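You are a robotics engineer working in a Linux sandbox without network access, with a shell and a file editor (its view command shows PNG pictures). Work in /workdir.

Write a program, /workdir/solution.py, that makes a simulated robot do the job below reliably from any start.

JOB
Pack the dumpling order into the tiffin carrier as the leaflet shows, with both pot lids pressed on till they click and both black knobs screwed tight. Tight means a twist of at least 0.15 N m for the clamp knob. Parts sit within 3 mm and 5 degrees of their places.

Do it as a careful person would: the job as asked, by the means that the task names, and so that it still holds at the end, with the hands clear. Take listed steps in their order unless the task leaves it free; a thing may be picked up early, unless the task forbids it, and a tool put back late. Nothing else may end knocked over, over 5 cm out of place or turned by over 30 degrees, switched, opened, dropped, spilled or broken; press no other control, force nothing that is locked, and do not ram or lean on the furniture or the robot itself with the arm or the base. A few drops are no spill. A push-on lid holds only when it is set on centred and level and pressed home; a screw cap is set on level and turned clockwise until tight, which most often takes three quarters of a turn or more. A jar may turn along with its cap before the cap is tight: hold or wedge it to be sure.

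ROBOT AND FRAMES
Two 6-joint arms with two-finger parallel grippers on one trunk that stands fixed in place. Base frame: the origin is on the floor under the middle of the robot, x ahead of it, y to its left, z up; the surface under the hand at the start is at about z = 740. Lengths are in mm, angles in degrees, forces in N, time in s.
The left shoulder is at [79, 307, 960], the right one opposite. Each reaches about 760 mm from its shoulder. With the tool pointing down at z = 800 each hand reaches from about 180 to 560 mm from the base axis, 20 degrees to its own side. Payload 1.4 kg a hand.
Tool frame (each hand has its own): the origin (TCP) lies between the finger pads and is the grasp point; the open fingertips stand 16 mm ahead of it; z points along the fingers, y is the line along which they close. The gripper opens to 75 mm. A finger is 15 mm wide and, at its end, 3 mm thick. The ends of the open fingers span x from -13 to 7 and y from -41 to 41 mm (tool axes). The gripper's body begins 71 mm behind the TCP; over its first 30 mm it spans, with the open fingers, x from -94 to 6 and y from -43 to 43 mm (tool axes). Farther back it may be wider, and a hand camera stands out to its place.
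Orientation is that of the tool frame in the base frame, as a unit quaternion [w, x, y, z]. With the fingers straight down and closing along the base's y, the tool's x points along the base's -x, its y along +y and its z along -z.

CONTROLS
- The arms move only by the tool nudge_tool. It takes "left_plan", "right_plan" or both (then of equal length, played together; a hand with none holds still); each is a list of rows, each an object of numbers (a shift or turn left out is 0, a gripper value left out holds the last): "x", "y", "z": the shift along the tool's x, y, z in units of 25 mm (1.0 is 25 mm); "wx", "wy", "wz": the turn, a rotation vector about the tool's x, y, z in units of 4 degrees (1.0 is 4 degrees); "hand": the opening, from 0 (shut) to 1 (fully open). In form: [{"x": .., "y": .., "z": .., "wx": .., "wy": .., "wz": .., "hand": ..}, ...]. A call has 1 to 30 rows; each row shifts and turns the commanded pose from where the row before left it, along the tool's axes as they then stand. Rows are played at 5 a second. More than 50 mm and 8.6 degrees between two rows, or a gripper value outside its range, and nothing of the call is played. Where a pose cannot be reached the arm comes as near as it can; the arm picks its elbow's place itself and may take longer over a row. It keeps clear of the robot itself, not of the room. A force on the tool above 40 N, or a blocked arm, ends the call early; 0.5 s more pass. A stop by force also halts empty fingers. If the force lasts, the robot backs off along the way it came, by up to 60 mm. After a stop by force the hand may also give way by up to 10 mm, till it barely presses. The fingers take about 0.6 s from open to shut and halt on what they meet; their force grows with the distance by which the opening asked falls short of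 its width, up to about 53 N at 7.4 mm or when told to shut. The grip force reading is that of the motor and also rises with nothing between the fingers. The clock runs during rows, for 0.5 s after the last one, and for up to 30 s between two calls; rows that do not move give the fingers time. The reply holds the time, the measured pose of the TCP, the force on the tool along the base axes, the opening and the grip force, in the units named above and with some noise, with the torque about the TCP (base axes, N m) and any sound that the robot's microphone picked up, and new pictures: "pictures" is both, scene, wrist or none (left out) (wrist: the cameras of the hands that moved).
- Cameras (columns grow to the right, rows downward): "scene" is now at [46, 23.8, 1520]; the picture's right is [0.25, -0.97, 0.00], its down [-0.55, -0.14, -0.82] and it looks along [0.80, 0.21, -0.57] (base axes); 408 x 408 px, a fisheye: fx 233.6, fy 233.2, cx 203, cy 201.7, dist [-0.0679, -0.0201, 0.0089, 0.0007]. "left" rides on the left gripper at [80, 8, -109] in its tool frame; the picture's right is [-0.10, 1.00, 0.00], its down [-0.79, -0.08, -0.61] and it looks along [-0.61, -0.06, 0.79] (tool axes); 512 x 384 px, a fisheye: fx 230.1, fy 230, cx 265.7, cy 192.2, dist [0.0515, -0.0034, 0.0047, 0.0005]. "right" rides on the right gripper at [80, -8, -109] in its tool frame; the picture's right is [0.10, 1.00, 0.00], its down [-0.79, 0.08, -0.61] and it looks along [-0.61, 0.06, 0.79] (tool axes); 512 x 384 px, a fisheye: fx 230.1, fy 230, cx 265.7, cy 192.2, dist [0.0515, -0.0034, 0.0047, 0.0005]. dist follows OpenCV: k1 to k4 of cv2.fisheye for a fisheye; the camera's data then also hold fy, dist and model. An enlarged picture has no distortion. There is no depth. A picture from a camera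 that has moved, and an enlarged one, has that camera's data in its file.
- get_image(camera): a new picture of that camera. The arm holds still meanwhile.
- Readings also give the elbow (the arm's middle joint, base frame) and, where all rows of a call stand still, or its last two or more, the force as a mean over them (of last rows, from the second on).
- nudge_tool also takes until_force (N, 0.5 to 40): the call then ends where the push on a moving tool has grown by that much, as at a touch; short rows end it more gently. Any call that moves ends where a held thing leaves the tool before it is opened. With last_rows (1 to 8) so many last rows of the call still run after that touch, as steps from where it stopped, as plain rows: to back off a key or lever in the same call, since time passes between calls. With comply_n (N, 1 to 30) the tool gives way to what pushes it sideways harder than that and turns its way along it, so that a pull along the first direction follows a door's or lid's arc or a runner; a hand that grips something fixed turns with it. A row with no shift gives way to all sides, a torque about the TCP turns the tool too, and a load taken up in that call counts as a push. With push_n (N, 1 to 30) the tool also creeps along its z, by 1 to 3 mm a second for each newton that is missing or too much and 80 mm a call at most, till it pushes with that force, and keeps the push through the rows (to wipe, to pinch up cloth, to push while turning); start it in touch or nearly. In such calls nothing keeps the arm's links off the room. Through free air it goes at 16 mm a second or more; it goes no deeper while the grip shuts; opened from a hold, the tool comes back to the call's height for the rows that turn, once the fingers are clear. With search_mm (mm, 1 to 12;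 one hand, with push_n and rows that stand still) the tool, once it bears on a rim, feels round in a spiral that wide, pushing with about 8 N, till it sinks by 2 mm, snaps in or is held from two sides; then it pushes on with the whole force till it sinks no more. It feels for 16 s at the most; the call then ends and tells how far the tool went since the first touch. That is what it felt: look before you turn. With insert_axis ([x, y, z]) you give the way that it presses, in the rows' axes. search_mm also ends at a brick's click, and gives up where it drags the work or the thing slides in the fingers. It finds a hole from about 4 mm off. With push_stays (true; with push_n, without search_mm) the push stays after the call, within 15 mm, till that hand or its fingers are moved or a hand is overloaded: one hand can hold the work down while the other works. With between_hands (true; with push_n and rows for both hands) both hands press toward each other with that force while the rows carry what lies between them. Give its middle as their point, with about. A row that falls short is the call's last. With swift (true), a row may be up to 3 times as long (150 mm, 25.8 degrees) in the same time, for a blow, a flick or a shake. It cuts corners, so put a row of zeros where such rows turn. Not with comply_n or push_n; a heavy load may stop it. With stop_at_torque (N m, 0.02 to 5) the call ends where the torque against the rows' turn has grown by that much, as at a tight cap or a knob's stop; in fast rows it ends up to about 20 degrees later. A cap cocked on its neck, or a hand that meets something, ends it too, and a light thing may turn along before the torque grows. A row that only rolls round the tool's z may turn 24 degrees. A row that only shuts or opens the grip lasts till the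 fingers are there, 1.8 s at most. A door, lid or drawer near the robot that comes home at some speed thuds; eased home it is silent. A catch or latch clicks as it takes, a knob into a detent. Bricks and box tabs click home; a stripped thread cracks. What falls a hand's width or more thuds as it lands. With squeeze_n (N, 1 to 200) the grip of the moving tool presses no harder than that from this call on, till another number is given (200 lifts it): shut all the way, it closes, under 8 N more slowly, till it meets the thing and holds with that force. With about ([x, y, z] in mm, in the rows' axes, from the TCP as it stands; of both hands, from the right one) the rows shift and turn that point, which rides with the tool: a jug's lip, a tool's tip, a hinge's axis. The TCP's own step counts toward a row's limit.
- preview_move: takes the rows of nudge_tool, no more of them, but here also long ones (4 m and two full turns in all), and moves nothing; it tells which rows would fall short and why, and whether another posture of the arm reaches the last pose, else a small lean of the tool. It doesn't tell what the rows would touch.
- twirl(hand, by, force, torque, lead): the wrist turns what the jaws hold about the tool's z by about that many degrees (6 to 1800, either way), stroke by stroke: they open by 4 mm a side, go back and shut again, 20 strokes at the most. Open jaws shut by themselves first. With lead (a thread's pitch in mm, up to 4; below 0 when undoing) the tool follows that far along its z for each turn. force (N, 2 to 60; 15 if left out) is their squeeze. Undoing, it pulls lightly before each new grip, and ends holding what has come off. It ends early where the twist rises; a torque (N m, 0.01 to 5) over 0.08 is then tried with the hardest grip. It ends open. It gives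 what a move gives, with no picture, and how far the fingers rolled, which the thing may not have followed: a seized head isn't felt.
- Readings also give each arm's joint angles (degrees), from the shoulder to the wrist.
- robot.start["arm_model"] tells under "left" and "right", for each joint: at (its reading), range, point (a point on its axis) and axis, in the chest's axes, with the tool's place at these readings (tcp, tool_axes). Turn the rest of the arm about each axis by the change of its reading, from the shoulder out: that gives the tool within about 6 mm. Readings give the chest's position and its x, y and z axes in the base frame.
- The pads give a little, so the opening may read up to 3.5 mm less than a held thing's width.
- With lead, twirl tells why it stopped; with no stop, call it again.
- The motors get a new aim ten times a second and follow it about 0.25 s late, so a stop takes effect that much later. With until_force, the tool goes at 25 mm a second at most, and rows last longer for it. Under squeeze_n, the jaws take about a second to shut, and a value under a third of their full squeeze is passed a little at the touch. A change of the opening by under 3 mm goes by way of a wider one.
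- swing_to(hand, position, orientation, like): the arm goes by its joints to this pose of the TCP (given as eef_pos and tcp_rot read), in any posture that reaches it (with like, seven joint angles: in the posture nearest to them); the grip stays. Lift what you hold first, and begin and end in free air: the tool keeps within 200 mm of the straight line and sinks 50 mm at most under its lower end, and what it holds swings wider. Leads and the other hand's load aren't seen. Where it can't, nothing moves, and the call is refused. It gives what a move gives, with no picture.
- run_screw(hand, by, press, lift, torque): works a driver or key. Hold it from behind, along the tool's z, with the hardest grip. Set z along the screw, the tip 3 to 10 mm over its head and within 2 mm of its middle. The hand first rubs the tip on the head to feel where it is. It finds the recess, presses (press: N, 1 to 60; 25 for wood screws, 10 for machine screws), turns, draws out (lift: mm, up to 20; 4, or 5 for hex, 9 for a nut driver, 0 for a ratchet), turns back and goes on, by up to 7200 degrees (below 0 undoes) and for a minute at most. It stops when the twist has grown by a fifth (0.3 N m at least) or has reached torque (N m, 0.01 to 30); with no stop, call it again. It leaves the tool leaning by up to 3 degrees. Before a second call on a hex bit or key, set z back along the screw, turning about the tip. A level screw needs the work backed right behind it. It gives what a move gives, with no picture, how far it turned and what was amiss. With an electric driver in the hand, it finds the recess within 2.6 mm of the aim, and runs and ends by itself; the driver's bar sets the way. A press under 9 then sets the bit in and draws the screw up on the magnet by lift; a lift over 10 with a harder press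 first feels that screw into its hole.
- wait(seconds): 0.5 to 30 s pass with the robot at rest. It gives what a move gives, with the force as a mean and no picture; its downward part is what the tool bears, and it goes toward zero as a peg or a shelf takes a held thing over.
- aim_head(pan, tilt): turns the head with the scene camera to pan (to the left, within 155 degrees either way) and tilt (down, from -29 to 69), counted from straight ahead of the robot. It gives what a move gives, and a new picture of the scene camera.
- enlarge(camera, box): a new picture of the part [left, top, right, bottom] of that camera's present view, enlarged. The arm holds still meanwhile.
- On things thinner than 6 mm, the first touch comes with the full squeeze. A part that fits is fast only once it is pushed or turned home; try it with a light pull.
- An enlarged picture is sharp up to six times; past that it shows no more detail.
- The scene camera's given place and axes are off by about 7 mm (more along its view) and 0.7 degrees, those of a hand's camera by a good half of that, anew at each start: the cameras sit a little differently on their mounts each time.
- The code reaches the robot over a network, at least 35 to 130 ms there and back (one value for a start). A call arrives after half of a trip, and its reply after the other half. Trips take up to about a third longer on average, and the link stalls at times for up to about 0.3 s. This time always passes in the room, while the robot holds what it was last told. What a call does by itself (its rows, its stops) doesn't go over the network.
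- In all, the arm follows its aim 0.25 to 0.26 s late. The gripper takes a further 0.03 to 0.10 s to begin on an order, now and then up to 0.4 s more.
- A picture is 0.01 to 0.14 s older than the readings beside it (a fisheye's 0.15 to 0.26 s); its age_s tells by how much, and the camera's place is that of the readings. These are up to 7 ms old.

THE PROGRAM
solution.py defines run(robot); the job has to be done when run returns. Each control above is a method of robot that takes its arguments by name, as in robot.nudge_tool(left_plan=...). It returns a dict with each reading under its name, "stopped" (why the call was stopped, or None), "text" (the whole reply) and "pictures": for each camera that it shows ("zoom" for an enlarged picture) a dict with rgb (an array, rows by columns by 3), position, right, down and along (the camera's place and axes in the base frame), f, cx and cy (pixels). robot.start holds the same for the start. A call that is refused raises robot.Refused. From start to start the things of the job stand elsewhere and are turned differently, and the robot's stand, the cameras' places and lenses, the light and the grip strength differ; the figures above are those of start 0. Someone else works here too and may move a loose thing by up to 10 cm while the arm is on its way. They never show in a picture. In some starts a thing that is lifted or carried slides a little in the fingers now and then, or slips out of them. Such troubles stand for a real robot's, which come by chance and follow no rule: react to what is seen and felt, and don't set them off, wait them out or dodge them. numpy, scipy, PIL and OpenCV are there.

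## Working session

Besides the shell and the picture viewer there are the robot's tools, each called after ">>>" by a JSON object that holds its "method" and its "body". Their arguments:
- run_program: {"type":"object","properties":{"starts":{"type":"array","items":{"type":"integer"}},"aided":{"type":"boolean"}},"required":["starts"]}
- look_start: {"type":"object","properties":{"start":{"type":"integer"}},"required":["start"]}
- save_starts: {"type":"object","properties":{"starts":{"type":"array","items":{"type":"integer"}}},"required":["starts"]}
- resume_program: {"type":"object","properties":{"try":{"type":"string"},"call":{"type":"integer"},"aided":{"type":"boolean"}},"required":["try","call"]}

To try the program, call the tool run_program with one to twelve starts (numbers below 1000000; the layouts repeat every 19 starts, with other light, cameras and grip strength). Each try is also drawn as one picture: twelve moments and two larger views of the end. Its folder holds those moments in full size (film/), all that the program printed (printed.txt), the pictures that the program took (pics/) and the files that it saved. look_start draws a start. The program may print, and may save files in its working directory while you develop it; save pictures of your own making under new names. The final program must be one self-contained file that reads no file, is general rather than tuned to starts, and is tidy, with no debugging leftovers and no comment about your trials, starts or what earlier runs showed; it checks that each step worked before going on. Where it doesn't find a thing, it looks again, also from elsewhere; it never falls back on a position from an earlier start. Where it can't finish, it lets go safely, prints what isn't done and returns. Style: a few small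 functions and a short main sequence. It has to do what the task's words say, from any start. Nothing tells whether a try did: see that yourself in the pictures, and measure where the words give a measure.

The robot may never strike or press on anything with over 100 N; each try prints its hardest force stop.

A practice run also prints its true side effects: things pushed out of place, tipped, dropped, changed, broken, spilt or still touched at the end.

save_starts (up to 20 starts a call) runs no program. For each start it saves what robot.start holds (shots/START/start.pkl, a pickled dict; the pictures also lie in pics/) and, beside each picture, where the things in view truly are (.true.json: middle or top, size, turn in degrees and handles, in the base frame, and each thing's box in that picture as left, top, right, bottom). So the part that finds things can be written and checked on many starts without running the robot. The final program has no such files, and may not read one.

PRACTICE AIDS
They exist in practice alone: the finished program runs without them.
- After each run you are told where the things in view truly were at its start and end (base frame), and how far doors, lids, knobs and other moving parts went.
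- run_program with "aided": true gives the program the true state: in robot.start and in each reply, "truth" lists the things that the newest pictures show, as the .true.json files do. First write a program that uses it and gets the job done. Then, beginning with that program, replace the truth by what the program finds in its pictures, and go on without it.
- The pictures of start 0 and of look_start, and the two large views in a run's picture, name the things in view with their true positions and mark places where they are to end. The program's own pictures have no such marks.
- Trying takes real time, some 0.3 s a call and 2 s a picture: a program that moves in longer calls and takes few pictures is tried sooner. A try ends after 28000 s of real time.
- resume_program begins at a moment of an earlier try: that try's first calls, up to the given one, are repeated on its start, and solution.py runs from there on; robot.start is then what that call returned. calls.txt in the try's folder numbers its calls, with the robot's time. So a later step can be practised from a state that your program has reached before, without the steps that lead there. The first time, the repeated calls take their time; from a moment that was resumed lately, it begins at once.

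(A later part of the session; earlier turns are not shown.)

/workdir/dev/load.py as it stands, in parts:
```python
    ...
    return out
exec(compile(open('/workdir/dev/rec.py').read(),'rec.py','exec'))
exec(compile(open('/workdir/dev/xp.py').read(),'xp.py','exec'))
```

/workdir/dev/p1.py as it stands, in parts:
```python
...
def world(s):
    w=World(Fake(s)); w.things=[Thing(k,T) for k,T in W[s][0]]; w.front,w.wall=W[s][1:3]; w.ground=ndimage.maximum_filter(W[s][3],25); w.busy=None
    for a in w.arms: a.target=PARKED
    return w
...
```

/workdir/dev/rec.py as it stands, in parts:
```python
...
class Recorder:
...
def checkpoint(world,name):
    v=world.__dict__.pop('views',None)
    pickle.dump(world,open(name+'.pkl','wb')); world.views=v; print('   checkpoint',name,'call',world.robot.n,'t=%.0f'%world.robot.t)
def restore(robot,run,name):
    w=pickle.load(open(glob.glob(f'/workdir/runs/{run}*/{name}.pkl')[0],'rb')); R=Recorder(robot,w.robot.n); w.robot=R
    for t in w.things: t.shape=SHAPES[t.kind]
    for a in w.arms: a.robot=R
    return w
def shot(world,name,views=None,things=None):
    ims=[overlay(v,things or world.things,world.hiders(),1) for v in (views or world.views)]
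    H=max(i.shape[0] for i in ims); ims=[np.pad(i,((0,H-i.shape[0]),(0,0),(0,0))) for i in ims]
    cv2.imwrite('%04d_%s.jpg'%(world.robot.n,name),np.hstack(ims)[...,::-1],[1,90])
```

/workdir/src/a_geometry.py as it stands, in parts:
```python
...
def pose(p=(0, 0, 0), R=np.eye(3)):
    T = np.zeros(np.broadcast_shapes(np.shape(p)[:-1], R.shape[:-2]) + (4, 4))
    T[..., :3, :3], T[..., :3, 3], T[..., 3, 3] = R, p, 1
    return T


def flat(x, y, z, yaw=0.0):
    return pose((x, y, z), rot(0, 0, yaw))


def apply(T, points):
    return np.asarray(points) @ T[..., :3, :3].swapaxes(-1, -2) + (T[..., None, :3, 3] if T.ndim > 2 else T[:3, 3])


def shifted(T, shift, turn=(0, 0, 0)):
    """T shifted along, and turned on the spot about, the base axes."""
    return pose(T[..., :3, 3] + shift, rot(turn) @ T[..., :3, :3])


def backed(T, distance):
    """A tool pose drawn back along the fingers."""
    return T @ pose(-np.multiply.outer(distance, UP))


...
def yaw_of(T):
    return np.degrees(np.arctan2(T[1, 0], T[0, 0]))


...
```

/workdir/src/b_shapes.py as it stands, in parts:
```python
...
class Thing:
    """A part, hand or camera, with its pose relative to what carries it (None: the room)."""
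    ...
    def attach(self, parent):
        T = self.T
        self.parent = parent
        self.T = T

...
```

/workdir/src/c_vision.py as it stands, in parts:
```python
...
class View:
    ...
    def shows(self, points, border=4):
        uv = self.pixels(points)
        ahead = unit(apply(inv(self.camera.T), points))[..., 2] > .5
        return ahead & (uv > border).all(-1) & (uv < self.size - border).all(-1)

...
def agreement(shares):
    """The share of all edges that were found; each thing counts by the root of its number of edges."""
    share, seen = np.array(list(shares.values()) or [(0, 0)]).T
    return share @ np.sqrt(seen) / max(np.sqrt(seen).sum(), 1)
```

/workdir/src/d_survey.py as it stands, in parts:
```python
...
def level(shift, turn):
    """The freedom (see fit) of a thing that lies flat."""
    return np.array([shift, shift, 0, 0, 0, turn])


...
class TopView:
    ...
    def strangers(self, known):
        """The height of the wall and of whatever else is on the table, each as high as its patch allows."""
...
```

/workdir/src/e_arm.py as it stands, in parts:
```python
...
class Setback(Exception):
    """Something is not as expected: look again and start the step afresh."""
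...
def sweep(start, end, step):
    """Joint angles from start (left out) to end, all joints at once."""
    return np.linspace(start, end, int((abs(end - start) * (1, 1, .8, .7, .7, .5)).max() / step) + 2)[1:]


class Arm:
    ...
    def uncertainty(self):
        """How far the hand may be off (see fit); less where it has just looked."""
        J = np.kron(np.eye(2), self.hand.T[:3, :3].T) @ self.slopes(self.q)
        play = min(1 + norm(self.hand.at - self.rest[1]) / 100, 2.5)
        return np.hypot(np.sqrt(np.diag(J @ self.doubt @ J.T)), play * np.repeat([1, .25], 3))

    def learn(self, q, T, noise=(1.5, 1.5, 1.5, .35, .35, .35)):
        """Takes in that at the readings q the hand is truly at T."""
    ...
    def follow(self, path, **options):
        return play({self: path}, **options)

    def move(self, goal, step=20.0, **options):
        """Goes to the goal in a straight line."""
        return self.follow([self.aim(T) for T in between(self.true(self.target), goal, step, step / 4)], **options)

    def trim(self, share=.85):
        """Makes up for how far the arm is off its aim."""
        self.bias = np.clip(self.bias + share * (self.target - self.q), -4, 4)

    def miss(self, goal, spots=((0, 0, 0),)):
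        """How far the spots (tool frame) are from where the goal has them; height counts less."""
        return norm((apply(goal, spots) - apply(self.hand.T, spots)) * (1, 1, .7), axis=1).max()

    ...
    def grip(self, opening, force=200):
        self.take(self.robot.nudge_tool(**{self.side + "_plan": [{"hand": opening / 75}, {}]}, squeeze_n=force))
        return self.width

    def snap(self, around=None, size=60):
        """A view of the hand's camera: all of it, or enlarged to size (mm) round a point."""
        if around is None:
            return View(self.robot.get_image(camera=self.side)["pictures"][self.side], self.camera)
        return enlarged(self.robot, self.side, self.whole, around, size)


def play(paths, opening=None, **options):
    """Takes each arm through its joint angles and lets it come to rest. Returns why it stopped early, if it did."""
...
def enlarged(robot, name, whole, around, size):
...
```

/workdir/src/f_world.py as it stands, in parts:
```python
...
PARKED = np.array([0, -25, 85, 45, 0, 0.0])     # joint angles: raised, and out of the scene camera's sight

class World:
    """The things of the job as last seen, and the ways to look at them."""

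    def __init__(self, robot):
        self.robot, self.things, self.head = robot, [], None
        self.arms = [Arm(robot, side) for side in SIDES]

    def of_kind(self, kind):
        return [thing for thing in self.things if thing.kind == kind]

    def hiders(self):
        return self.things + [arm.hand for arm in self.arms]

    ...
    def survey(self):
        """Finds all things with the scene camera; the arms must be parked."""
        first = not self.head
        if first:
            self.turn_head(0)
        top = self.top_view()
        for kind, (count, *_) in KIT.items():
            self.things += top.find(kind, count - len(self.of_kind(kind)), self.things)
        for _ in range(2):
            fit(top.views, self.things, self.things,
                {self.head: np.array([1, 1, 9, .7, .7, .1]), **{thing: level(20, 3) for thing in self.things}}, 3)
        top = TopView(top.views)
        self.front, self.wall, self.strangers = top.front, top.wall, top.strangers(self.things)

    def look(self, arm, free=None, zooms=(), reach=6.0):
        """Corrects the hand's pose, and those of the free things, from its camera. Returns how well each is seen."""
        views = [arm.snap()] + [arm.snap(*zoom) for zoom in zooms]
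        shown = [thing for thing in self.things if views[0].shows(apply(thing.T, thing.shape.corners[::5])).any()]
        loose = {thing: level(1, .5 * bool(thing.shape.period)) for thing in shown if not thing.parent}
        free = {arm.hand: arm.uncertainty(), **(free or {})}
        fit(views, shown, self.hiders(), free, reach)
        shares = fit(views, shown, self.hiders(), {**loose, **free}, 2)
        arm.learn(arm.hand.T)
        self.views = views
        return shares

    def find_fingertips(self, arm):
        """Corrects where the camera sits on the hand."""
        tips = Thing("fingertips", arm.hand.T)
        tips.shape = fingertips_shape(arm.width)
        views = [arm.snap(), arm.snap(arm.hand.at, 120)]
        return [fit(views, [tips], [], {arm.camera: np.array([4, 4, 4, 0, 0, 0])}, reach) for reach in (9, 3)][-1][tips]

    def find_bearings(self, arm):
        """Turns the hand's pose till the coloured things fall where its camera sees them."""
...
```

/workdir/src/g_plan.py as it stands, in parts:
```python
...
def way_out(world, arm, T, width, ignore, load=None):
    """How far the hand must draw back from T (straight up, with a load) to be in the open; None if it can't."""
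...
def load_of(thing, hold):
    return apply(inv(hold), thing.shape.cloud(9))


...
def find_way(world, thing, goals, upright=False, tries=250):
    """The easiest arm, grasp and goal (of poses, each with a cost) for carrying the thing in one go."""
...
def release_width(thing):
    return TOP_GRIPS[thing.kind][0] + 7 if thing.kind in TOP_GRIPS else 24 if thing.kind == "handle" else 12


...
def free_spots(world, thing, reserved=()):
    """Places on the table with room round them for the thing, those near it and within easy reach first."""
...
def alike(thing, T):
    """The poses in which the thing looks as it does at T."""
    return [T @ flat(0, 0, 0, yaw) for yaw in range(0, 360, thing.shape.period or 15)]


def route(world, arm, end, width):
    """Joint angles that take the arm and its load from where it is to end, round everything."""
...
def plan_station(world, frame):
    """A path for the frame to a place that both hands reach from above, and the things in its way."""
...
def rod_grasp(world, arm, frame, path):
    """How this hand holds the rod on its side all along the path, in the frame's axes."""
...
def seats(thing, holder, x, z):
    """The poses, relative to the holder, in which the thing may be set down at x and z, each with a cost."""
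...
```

View /workdir/pics/a.png

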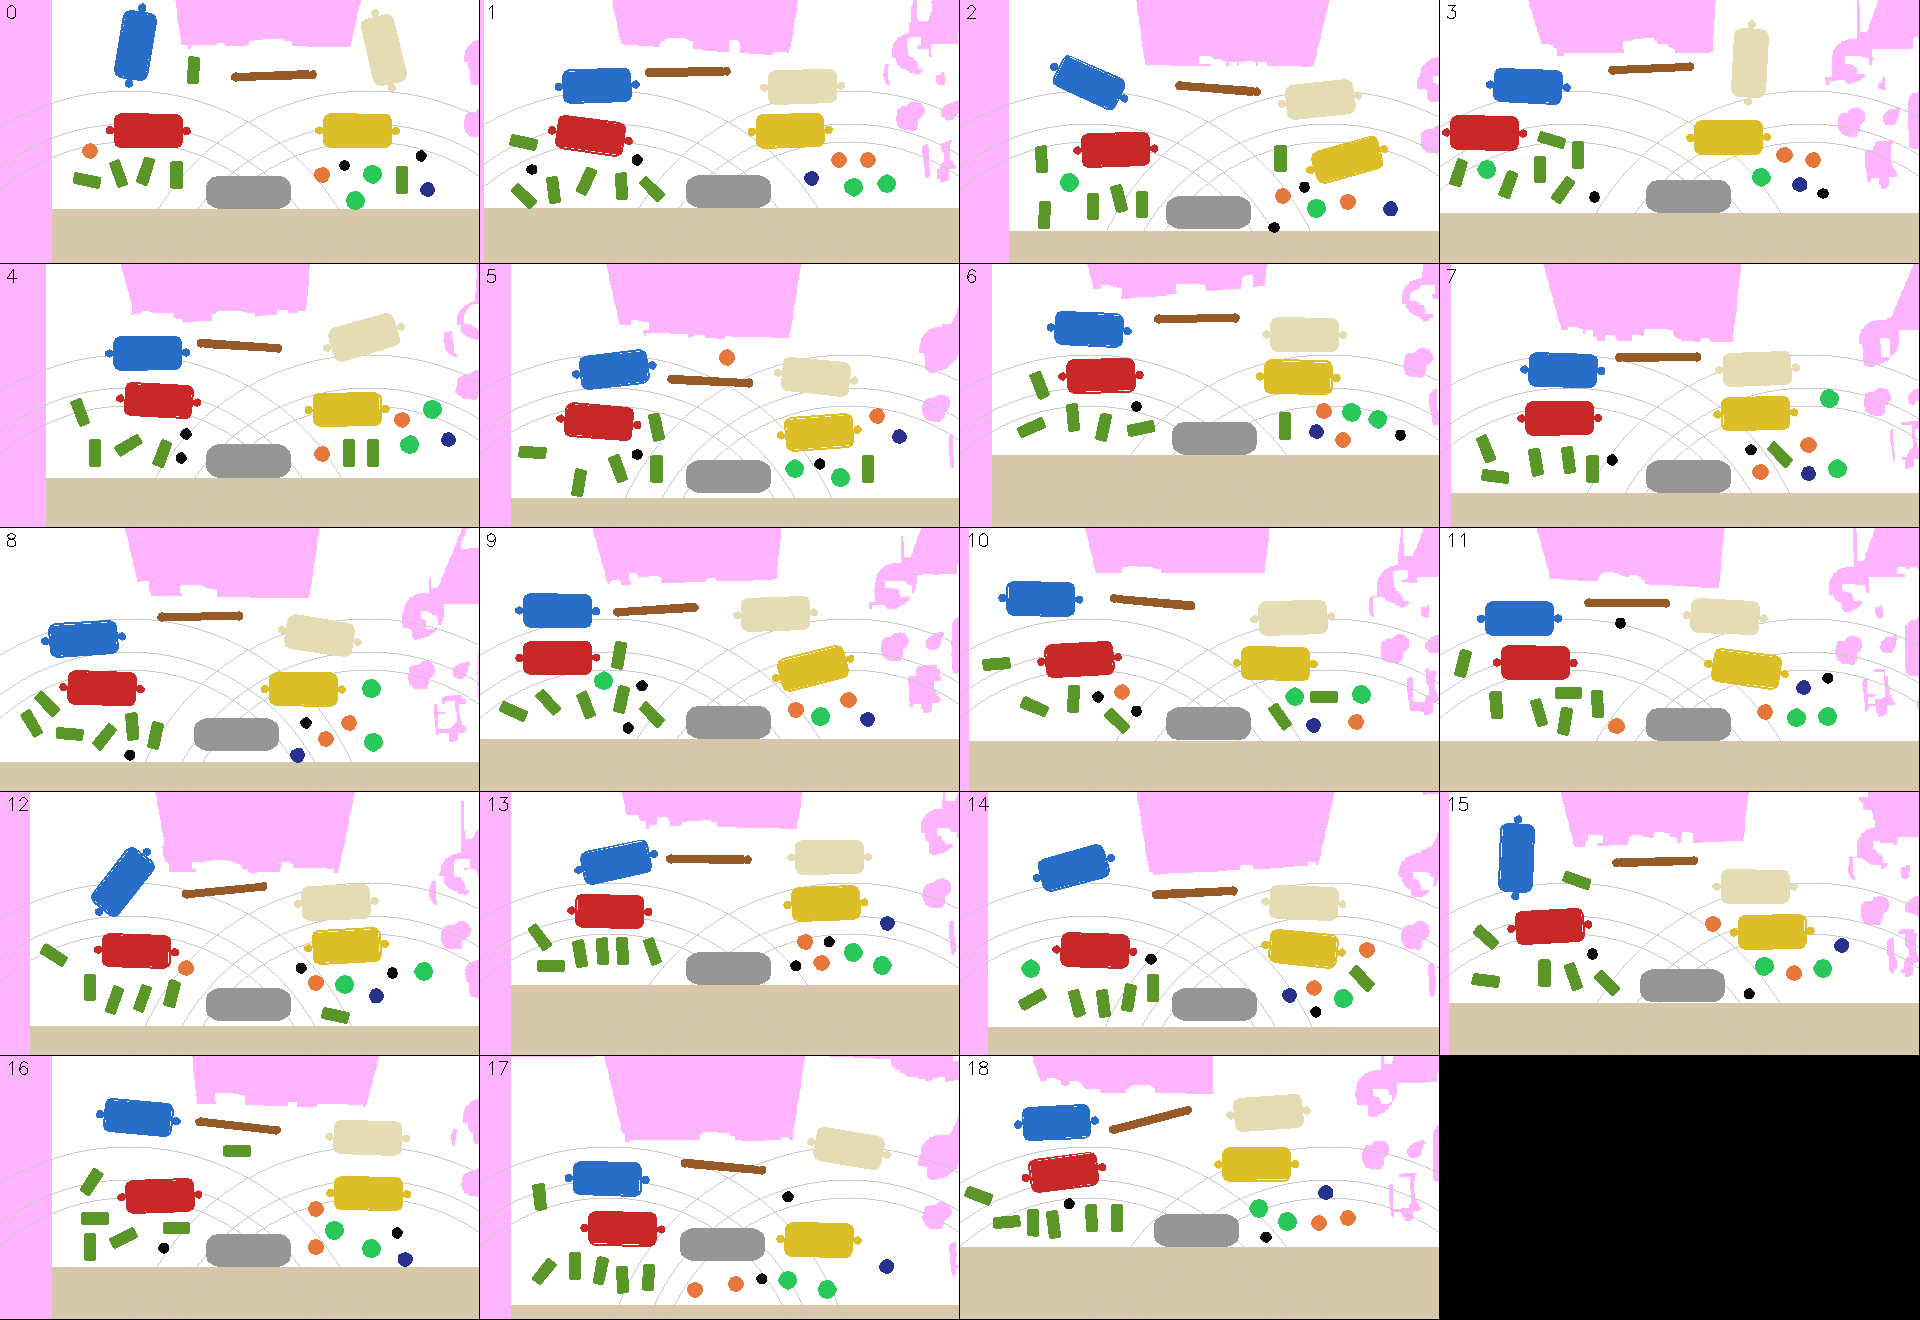

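```bash
cd /workdir; python3 - <<'E'
s=open('src/f_world.py').read()
s=s.replace('''        self.robot, self.things, self.head = robot, [], None
''','''        self.robot, self.things, self.head, self.busy = robot, [], None, None
''')
s=s.replace("[arm.hand for arm in self.arms]","[part for arm in self.arms for part in arm.parts]")
s=s.replace("self.front, self.wall, self.strangers = top.front, top.wall, top.strangers(self.things)","self.front, self.ground = top.front, ndimage.maximum_filter(top.strangers(self.things), 25)")
a=s.index('    def look('); b=s.index('    def find_fingertips')
s=s[:a]+'''    def look(self, arm, free={}, close=(), reach=6.0):
        """Corrects the poses of the hand, of what it holds and of the free things. Returns how well each is seen.

        close: points and sizes for enlarged views, with which the scene camera looks too.
        """
        views = [arm.snap()] + [arm.snap(*spot) for spot in close]
        free = {arm.hand: arm.uncertainty(), **({arm.pads: SLIDE} if arm.held else {}), **free}
        if close:
            views += [enlarged(self.robot, "scene", self.whole, np.mean([p for p, _ in close], 0), 280)]
            free[self.head] = np.array([1.5, 1.5, 1.5, .15, .15, .15])
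        shown = [thing for thing in self.things if views[0].shows(apply(thing.T, thing.shape.corners[::5])).any()]
        loose = {thing: level(1, .5 * bool(thing.shape.period)) for thing in shown if not thing.parent}
        fit(views, shown, self.hiders(), free, reach)
        shares = fit(views, shown, self.hiders(), {**loose, **free}, 2)
        arm.learn(arm.q, arm.hand.T)
        self.views = views
        return collections.defaultdict(lambda: (0, 0), shares)

'''+s[b:]
s=s.replace('''

class World:''','''SLIDE = np.array([1.5, .5, 1.5, .3, 1.5, .5])   # how far a held thing may shift between two looks (see fit)


class World:''',1)
open('src/f_world.py','w').write(s)
E
cat > src/h_moves.py <<'E'
# ---------------------------------------------------------------- picking up and setting down

# For each kind: the squeeze, and the width of what lies between the fingers.
GRIPS = {"parcel": (3.5, 27.5), "pot": (15, 38), "dish": (15, 35), "lid": (25, 45), "knob": (25, 25.7),
         "cover": (40, 23), "handle": (40, 14.4), "frame": (200, 5.8)}
TIN_GRIP = (200, 2.8)


def expect(condition, trouble):
    if not condition:
        raise Setback(trouble)


def go(arm, goal, step=20.0, **options):
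    stopped = arm.move(goal, step, **options)
    expect(not stopped, stopped)


def park(world, arm):
    if abs(arm.target - PARKED).max() > 5:
        stopped = arm.follow(route(world, arm, PARKED, arm.width))
        expect(not stopped, stopped)


def travel(world, arm, goal, opening=None):
    stopped = arm.follow(route(world, arm, arm.aim(goal), opening or arm.width), opening=opening)
    expect(not stopped, stopped)


def use(world, arm):
    """Gets the other arm out of this one's way."""
    for other in world.arms:
        if other is not arm:
            park(world, other)
    world.busy = arm


def see(world, arm, thing, shift, close=()):
    """Looks at a thing that lies flat and may be off by about shift."""
    free = {thing: level(shift, shift * 30 / thing.shape.size * bool(thing.shape.period))}
    share, seen = world.look(arm, free, close, max(6, 1.6 * shift))[thing]
    expect(share > .4 and seen > 8, "the %s is not where it was" % thing.kind)


def reach_for(world, arm, thing, tool, opening):
    """Brings the open fingers round the thing, to the pose tool in its frame."""
    back = way_out(world, arm, thing.T @ tool, opening, thing)
    expect(back, "no room for the hand at the %s" % thing.kind)
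    travel(world, arm, backed(thing.T @ tool, back), opening)
    see(world, arm, thing, 4)
    arm.arrive(backed(thing.T @ tool, 26), 1.5)
    see(world, arm, thing, 1.5)
    go(arm, thing.T @ tool, 7)
    if arm.miss(thing.T @ tool) > 1.4:
        arm.trim(.6)
        arm.arrive(thing.T @ tool, 1.4, tries=2)


def pick_up(world, arm, thing, grasp):
    use(world, arm)
    reach_for(world, arm, thing, grasp.pick, grasp.opening)
    tool, (force, width) = thing.T @ grasp.pick, GRIPS.get(thing.kind, TIN_GRIP)
    up = way_out(world, arm, tool, grasp.opening, thing, load_of(thing, grasp.hold)) or 40
    arm.pads.local = pose(apply(inv(arm.hand.T), tool[:3, 3]) * (1, 0, 1))
    arm.grip(0, force)
    expect(max(width - 5, 1.2) < arm.width < width + 3, "the fingers missed the %s" % thing.kind)
    arm.held, thing.parent, thing.local = thing, arm.pads, inv(grasp.hold)
    go(arm, shifted(tool, up * UP), 10)
    arm.trim()
    check_held(world, arm, 2)


def check_held(world, arm, play=1, close=(), free={}):
    """Measures how the thing lies in the fingers."""
    thing = arm.held
    share, _ = world.look(arm, {arm.pads: SLIDE * (play, 1, play, 1, play, 1), **free}, close, 4 + 2 * play)[thing]
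    expect(share > .35, "the %s has slipped" % thing.kind)


def holding_at(arm, T):
    """The tool's pose at which what it holds is at T."""
    return T @ inv(arm.held.T) @ arm.hand.T


def bring(world, arm, goal):
    """Carries the held thing to the open air over its goal."""
    tool = holding_at(arm, goal)
    up = way_out(world, arm, tool, arm.width, arm.held, load_of(arm.held, inv(goal) @ tool))
    expect(up, "no room to set the %s down" % arm.held.kind)
    travel(world, arm, shifted(tool, up * UP))


def align(world, arm, holder, seat, height, tolerance, close=False):
    """Holds the thing over its seat (a pose in the holder's frame), by eye."""
    thing = arm.held
    ends = [(x, 0, 0) for x in (-1, 1)] * np.array(thing.shape.corners[:, 0].max() * .9 * bool(thing.shape.period))
    for k in range(6):
        spots = [(apply(thing.T, end + (0, 0, 12)), 70) for end in np.unique(ends, axis=0)] if close and k else ()
        check_held(world, arm, close=spots)
        tool, spots = holding_at(arm, shifted(holder.T @ seat, height * UP)), apply(inv(arm.hand.T) @ thing.T, ends)
        if k and arm.miss(tool, spots) < tolerance:
            return
        arm.arrive(tool, .8 * tolerance, spots)


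def let_go(world, arm, holder, seat):
    """Opens the fingers, draws them back and looks how the thing lies."""
    thing = arm.held
    lies = inv(holder.T) @ thing.T
    arm.grip(release_width(thing))
    arm.held, arm.bias = None, arm.bias * .3
    thing.parent, thing.local = holder, flat(*lies[:2, 3], seat[2, 3], yaw_of(lies))
    if holder is ROOM:
        thing.attach(None)
    go(arm, backed(arm.hand.T, way_out(world, arm, arm.hand.T, arm.width, thing) or 56), 9)
    see(world, arm, thing, 2)


def set_down(world, arm, holder, seat):
    """Sets the held thing on the table or into a tin."""
    bring(world, arm, holder.T @ seat)
    if holder is ROOM:
        check_held(world, arm)
        arm.arrive(holding_at(arm, shifted(seat, 10 * UP)), 2)
    else:
        align(world, arm, holder, seat, 10, 1.2)
    go(arm, holding_at(arm, shifted(holder.T @ seat, -1.5 * UP)), 4)
    let_go(world, arm, holder, seat)


def thread(world, arm, frame, seat):
    """Lowers the held thing's two eyes over the rods, down to its seat."""
    thing = arm.held
    eyes = np.array([(x, 0, EYE_TOP - 3 if "tin" in thing.kind else 0) for x in (-ROD, ROD)])
    above = ROD_TOP - eyes[0, 2] - seat[2, 3]
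    bring(world, arm, frame.T @ seat)
    for _ in range(6):
        align(world, arm, frame, seat, above + 4, .8, close=True)
        go(arm, holding_at(arm, shifted(frame.T @ seat, (above - 10) * UP)), 2.5)
        check_held(world, arm, 2, [(p, 70) for p in apply(thing.T, eyes)])
        at = apply(inv(frame.T) @ thing.T, eyes)
        if at[:, 2].max() < ROD_TOP - 4.5 and norm(abs(at[:, :2]) - (ROD, 0), axis=1).max() < 3:
            break
        go(arm, shifted(arm.hand.T, 14 * UP), 5)
    else:
        raise Setback("the %s won't go onto the rods" % thing.kind)
    for height in [*np.arange(above - 50, 10, -45), 6, -2]:
        go(arm, holding_at(arm, shifted(frame.T @ seat, height * UP)), 5)
        check_held(world, arm)
    let_go(world, arm, frame, seat)


ROOM = Thing("room", np.eye(4))


def put_aside(world, thing, reserved):
    spots = itertools.islice(free_spots(world, thing, reserved), 12)
    goals = [(T, k / 4) for k, spot in enumerate(spots) for T in alike(thing, spot)]
    way = goals and find_way(world, thing, goals)
    if way:
        pick_up(world, way.arm, thing, way.grasp)
        set_down(world, way.arm, ROOM, goals[way.goal][0])
    return bool(way)


def draw_frame(world, frame, path):
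    """Draws the frame along the path with a hand on each rod."""
    holds = {arm: rod_grasp(world, arm, frame, path) for arm in world.arms}
    for arm, hold in holds.items():
        reach_for(world, arm, frame, hold, 30)
    for arm in holds:
        arm.grip(0)
        expect(3 < arm.width < 8, "the fingers missed a rod")
    play({arm: [arm.aim(shifted(T @ hold, 6 * UP)) for T in path[:1] + path] for arm, hold in holds.items()})
    for arm in holds:
        arm.trim()
    play({arm: [arm.aim(shifted(path[-1] @ hold, z * UP)) for z in (6, 6, 3, 0, -3)] for arm, hold in holds.items()})
    shift = np.mean([arm.hand.at - (path[-1] @ hold)[:3, 3] for arm, hold in holds.items()], 0)
    frame.T = shifted(path[-1], shift * (1, 1, 0))
    for arm in holds:
        arm.grip(30)
        arm.bias = arm.bias * 0
    for arm in holds:
        go(arm, backed(arm.hand.T, way_out(world, arm, arm.hand.T, 30, frame) or 56), 9)
        see(world, arm, frame, 6)


def fetch_frame(world):
    frame = world.of_kind("frame")[0]
    path, blockers = plan_station(world, frame)
    reserved = [Thing("frame", T) for T in [*path[::2], *shifted(path[-1], box((-20, 20), (-20, 20), [0]))]]
    while blockers:
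        moved = next((thing for thing in blockers if put_aside(world, thing, reserved)), None)
        expect(moved, "the frame's way can't be cleared")
        blockers.remove(moved)
    draw_frame(world, frame, path)


def pack(world, kind, holder, x, z):
    ways = []
    for thing in world.of_kind(kind):
        options = seats(thing, holder, x, z)
        way = not thing.parent and find_way(world, thing, [(holder.T @ T, cost) for T, cost in options], kind == "knob")
        if way:
            ways.append((way, thing, options[way.goal][0]))
    expect(ways, "no %s can be brought" % kind)
    way, thing, seat = min(ways, key=lambda entry: entry[0].cost)
    pick_up(world, way.arm, thing, way.grasp)
    return way.arm, seat


E
cat > dev/xp.py <<'E'
def tool(x,y,z,heading=0,tilt=0,roll=0):
    return pose((x,y,z),rot(0,0,heading)@rot(0,-tilt,0)@rot(0,0,roll)@DOWN)
def begin(robot):
    R=Recorder(robot); w=World(R)
    play({a:sweep(a.q,PARKED,5) for a in w.arms})
    for a in w.arms:
        f=w.find_fingertips(a); print(a.side,'tips %.2f'%f[0])
    w.survey(); print(len(w.things),w.front)
    for a in w.arms:
        s=SIDES[a.side]
        a.follow(sweep(a.q,a.aim(tool(430,220*s,940,-15*s)),5)); h=a.hand.T; b=w.find_bearings(a); print('bearings %.2f'%b,gap(h,a.hand.T)); a.learn(a.q,a.hand.T)
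        for T in (tool(560,250*s,920,-5*s,30),tool(480,260*s,900,-5*s,0,-75*s)):
            a.move(T); w.look(a,reach=10)
        park(w,a)
    checkpoint(w,'cal'); return w
def hook():
    import inspect
    look0,arrive0=World.look,Arm.arrive
    def look(w,a,free={},close=(),reach=6.):
        h=a.hand.T; old={t:t.local for t in list(free)+([a.pads] if a.held else [])}; t0=time.process_time(); sh=look0(w,a,free,close,reach)
        name='_'.join(f.function for f in inspect.stack(0)[2:0:-1])
        r=lambda v:'['+' '.join('%.1f'%x for x in v)+']'
        print('[%d] %s %.2f'%(w.robot.n,name,agreement(sh)),a.side[0],r(gap(h,a.hand.T)),*[f'| {t.kind} {sh[a.held if t is a.pads else t][0]:.2f} {r(gap(np.eye(4) if t is a.pads else T,t.local))}' for t,T in old.items()],flush=True); shot(w,name); return sh
    def arrive(a,G,tol,spots=((0,0,0),),tries=6):
        n=a.robot.n; arrive0(a,G,tol,spots,tries); print('    arrive %d miss %.1f'%(a.robot.n-n,a.miss(G,spots)))
    World.look,Arm.arrive=look,arrive
ALL=np.array([5,5,5,5,5,5.])
E
cat > dev/exp.py <<'E'
hook()
def experiment(robot):
    w=begin(robot); fr=w.of_kind('frame')[0]
    fetch_frame(w); checkpoint(w,'frame')
    a,seat=pack(w,'blue tin',fr,0,PLATE); checkpoint(w,'blueheld'); thread(w,a,fr,seat); checkpoint(w,'blue')
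    tin=w.of_kind('blue tin')[0]
    for x in BAYS:
        a,seat=pack(w,'parcel',tin,x,TIN_FLOOR); set_down(w,a,tin,seat)
    checkpoint(w,'parcels'); park(w,a)
E
cat > dev/cmp.py <<'E'
E
sed -i 's/pickle.dump(world,open(name+.\.pkl.,.wb.));/pickle.dump(world,open(name+".pkl","wb"));/' dev/rec.py; python3 - <<'E'
s=open('/workdir/dev/rec.py').read()
s=s.replace("    for a in w.arms: a.robot=R\n","    for a in w.arms: a.robot=R; a.parts[0].shape,a.parts[1].shape=FOREARM_SHAPE,WRIST_SHAPE\n")
open('/workdir/dev/rec.py','w').write(s)
E
cd dev; python3 -c "from load import *"
```

```text
(no output)
```

>>> {"method": "run_program", "body": {"starts": [7]}}

```text
start 7: the program crashed; ended at 94 s after 50 calls; force stops 0; side effects: none; picture: runs/017_start7/film.png
truly, at the start (base frame, mm): carrier frame middle [574.0, 64.0, 815.0], turned -92.0 degrees; parcel tin middle [636.0, 317.0, 758.0], turned -91.0 degrees; steamed leaf parcel middle [439.0, 509.0, 748.0], turned 24.0 degrees; steamed leaf parcel middle [369.0, 487.0, 748.0], turned 84.0 degrees; steamed leaf parcel middle [405.0, 384.0, 748.0], turned 10.0 degrees; parcel tin middle [526.0, -165.0, 758.0], turned -89.0 degrees; steamed leaf parcel middle [411.0, 302.0, 748.0], turned 5.0 degrees; steamed leaf parcel middle [369.0, 50.0, 748.0], turned 98.0 degrees; steamed leaf parcel middle [455.0, 125.0, 748.0], turned 151.0 degrees; sauce tin middle [515.0, 325.0, 758.0], turned -90.0 degrees; sauce pot middle [379.0, -176.0, 751.0], turned -47.0 degrees; sauce pot middle [399.0, -32.0, 751.0], turned 27.0 degrees; chilli dish middle [485.0, -15.0, 750.0], turned -149.0 degrees; tin cover middle [638.0, -170.0, 747.0], turned -88.0 degrees; carrying handle middle [667.0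, 79.0, 762.0], turned -90.0 degrees; sauce pot lid middle [387.0, -106.0, 745.0], turned 91.0 degrees
truly, at the end (base frame, mm): carrier frame middle [574.0, 64.0, 815.0], turned -92.0 degrees; parcel tin middle [636.0, 317.0, 758.0], turned -91.0 degrees; steamed leaf parcel middle [439.0, 509.0, 748.0], turned 24.0 degrees; steamed leaf parcel middle [369.0, 487.0, 748.0], turned 84.0 degrees; parcel tin middle [526.0, -165.0, 758.0], turned -89.0 degrees; steamed leaf parcel middle [411.0, 302.0, 748.0], turned 5.0 degrees; steamed leaf parcel middle [436.0, -228.0, 748.0], turned 89.0 degrees; steamed leaf parcel middle [466.0, 175.0, 748.0], turned 155.0 degrees; sauce tin middle [515.0, 325.0, 758.0], turned -90.0 degrees; sauce pot middle [379.0, -176.0, 751.0], turned -47.0 degrees; sauce pot middle [399.0, -32.0, 751.0], turned 27.0 degrees; chilli dish middle [485.0, -15.0, 750.0], turned -149.0 degrees; tin cover middle [638.0, -170.0, 747.0], turned -88.0 degrees; carrying handle middle [667.0, 79.0, 762.0], turned -90.0 degrees; sauce pot lid middle [387.0, -106.0, 745.0], turned 91.0 degrees; sauce pot lid middle [564.0, -350.0, 745.0], turned -155.0 degrees
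 [1.1 -0.3 0.7 0.5 0.1 0.3]
bearings 0.76 [-4.24  2.21  0.22 -1.34 -3.15  2.47]
[27] experiment_begin 0.72 r [-2.6 1.7 -0.8 0.3 0.2 0.3]
[29] experiment_begin 0.72 r [-0.3 -1.3 -2.0 -0.2 -0.4 -0.0]
   checkpoint cal call 30 t=50
[32] reach_for_see 0.82 r [1.5 0.3 1.5 -0.1 -0.1 0.0] | parcel 0.89 [-0.7 0.0 -0.0 -0.0 0.0 0.1]
    arrive 1 miss 0.7
[34] reach_for_see 0.78 r [0.3 -0.2 0.1 -0.0 0.1 -0.1] | parcel 0.90 [0.1 0.1 0.0 0.0 0.0 0.1]
    arrive 2 miss 2.7
[40] pick_up_check_held 0.78 r [-0.6 0.4 0.3 -0.1 0.2 0.2] | pads 0.59 [-1.1 -0.2 -0.9 0.0 -0.7 -0.1]
[42] set_down_check_held 0.79 r [-0.8 0.9 1.1 -0.0 0.0 0.5] | pads 0.72 [-0.7 -0.4 -1.7 0.0 -1.9 -0.1]
    arrive 1 miss 2.0
[47] let_go_see 0.79 r [0.5 -1.7 -0.1 -0.1 -0.2 -0.4] | parcel 0.97 [-0.9 -1.0 -0.0 -0.0 0.0 -0.7]
[50] reach_for_see 0.62 l [0.1 1.6 -1.3 -0.2 -0.2 -0.1] | parcel 0.00 [0.0 0.0 0.0 0.0 0.0 0.0]
Traceback (most recent call last):
  File "solution.py", line 5, in run
    def run(robot): load.experiment(robot)
                    ~~~~~~~~~~~~~~~^^^^^^^
  File "exp.py", line 4, in experiment
    from view import *
        ^^^^^^^^^^^^^^
  File "/workdir/src/h_moves.py", line 193, in fetch_frame
    moved = next((thing for thing in blockers if put_aside(world, thing, reserved)), None)
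  File "/workdir/src/h_moves.py", line 193, in <genexpr>
    moved = next((thing for thing in blockers if put_aside(world, thing, reserved)), None)
                                                 ~~~~~~~~~^^^^^^^^^^^^^^^^^^^^^^^^
  File "/workdir/src/h_moves.py", line 161, in put_aside
    pick_up(world, way.arm, thing, way.grasp)
    ~~~~~~~^^^^^^^^^^^^^^^^^^^^^^^^^^^^^^^^^^
  File "/workdir/src/h_moves.py", line 61, in pick_up
    reach_for(world, arm, thing, grasp.pick, grasp.opening)
    ~~~~~~~~~^^^^^^^^^^^^^^^^^^^^^^^^^^^^^^^^^^^^^^^^^^^^^^
  File "/workdir/src/h_moves.py", line 50, in reach_for
    see(world, arm, thing, 4)
    ~~~^^^^^^^^^^^^^^^^^^^^^^
  File "/workdir/src/h_moves.py", line 42, in see
    expect(share > .4 and seen > 8, "the %s is not where it was" % thing.kind)
    ~~~~~~^^^^^^^^^^^^^^^^^^^^^^^^^^^^^^^^^^^^^^^^^^^^^^^^^^^^^^^^^^^^^^^^^^^^
  File "/workdir/src/h_moves.py", line 11, in expect
    raise Setback(trouble)
load.Setback: the parcel is not where it was
```

```bash
cd /workdir; ls; ls src dev runs; wc -l src/* dev/*.py; cat solution.py
```

```text
dev
pics
runs
shots
solution.py
src
start0
dev:
__pycache__
ba.py
ba2.py
base.py
cmp.py
dims.json
errs.pkl
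exp.py
fing.py
js.py
kin0.py
load.py
maps.py
p1.py
q1.py
q2.py
q3.py
rec.py
rect.py
t1.py
t10.py
t2.py
t3.py
t4.py
t5.py
t6.py
t7.py
t8.py
t9.py
view.py
worlds.pkl
xp.py

runs:
002_start1
003_start0
004_start0
004_start1
005_start0
006_start0
007_start0
008_start0
008_start17
008_start5
009_start0
010_start0
010_start1
010_start10
010_start11
010_start2
010_start3
010_start4
010_start5
010_start6
010_start7
010_start8
010_start9
011_start12
011_start13
011_start14
011_start15
011_start16
011_start17
011_start18
012_start7
013_start7
014_start13
015_start13
016_start13
017_start7

src:
a_geometry.py
b_shapes.py
c_vision.py
d_survey.py
e_arm.py
f_world.py
g_plan.py
h_moves.py
    74 src/a_geometry.py
   238 src/b_shapes.py
   153 src/c_vision.py
   150 src/d_survey.py
   213 src/e_arm.py
    91 src/f_world.py
   248 src/g_plan.py
   211 src/h_moves.py
    64 dev/ba.py
    63 dev/ba2.py
    82 dev/base.py
     0 dev/cmp.py
     9 dev/exp.py
    57 dev/fing.py
    10 dev/js.py
    19 dev/kin0.py
    24 dev/load.py
    18 dev/maps.py
    37 dev/p1.py
    21 dev/q1.py
     6 dev/q2.py
     4 dev/q3.py
    33 dev/rec.py
    14 dev/rect.py
    11 dev/t1.py
    17 dev/t10.py
    27 dev/t2.py
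    38 dev/t3.py
    10 dev/t4.py
    28 dev/t5.py
    13 dev/t6.py
    21 dev/t7.py
     9 dev/t8.py
     8 dev/t9.py
    22 dev/view.py
    27 dev/xp.py
  2070 total
import os; os.environ['OMP_NUM_THREADS']='1'; os.environ['OPENBLAS_NUM_THREADS']='1'
import sys; sys.path.insert(0,'/workdir/dev')
import load
exec(compile(open('/workdir/dev/exp.py').read(),'exp.py','exec'),load.__dict__)
def run(robot): load.experiment(robot)
```

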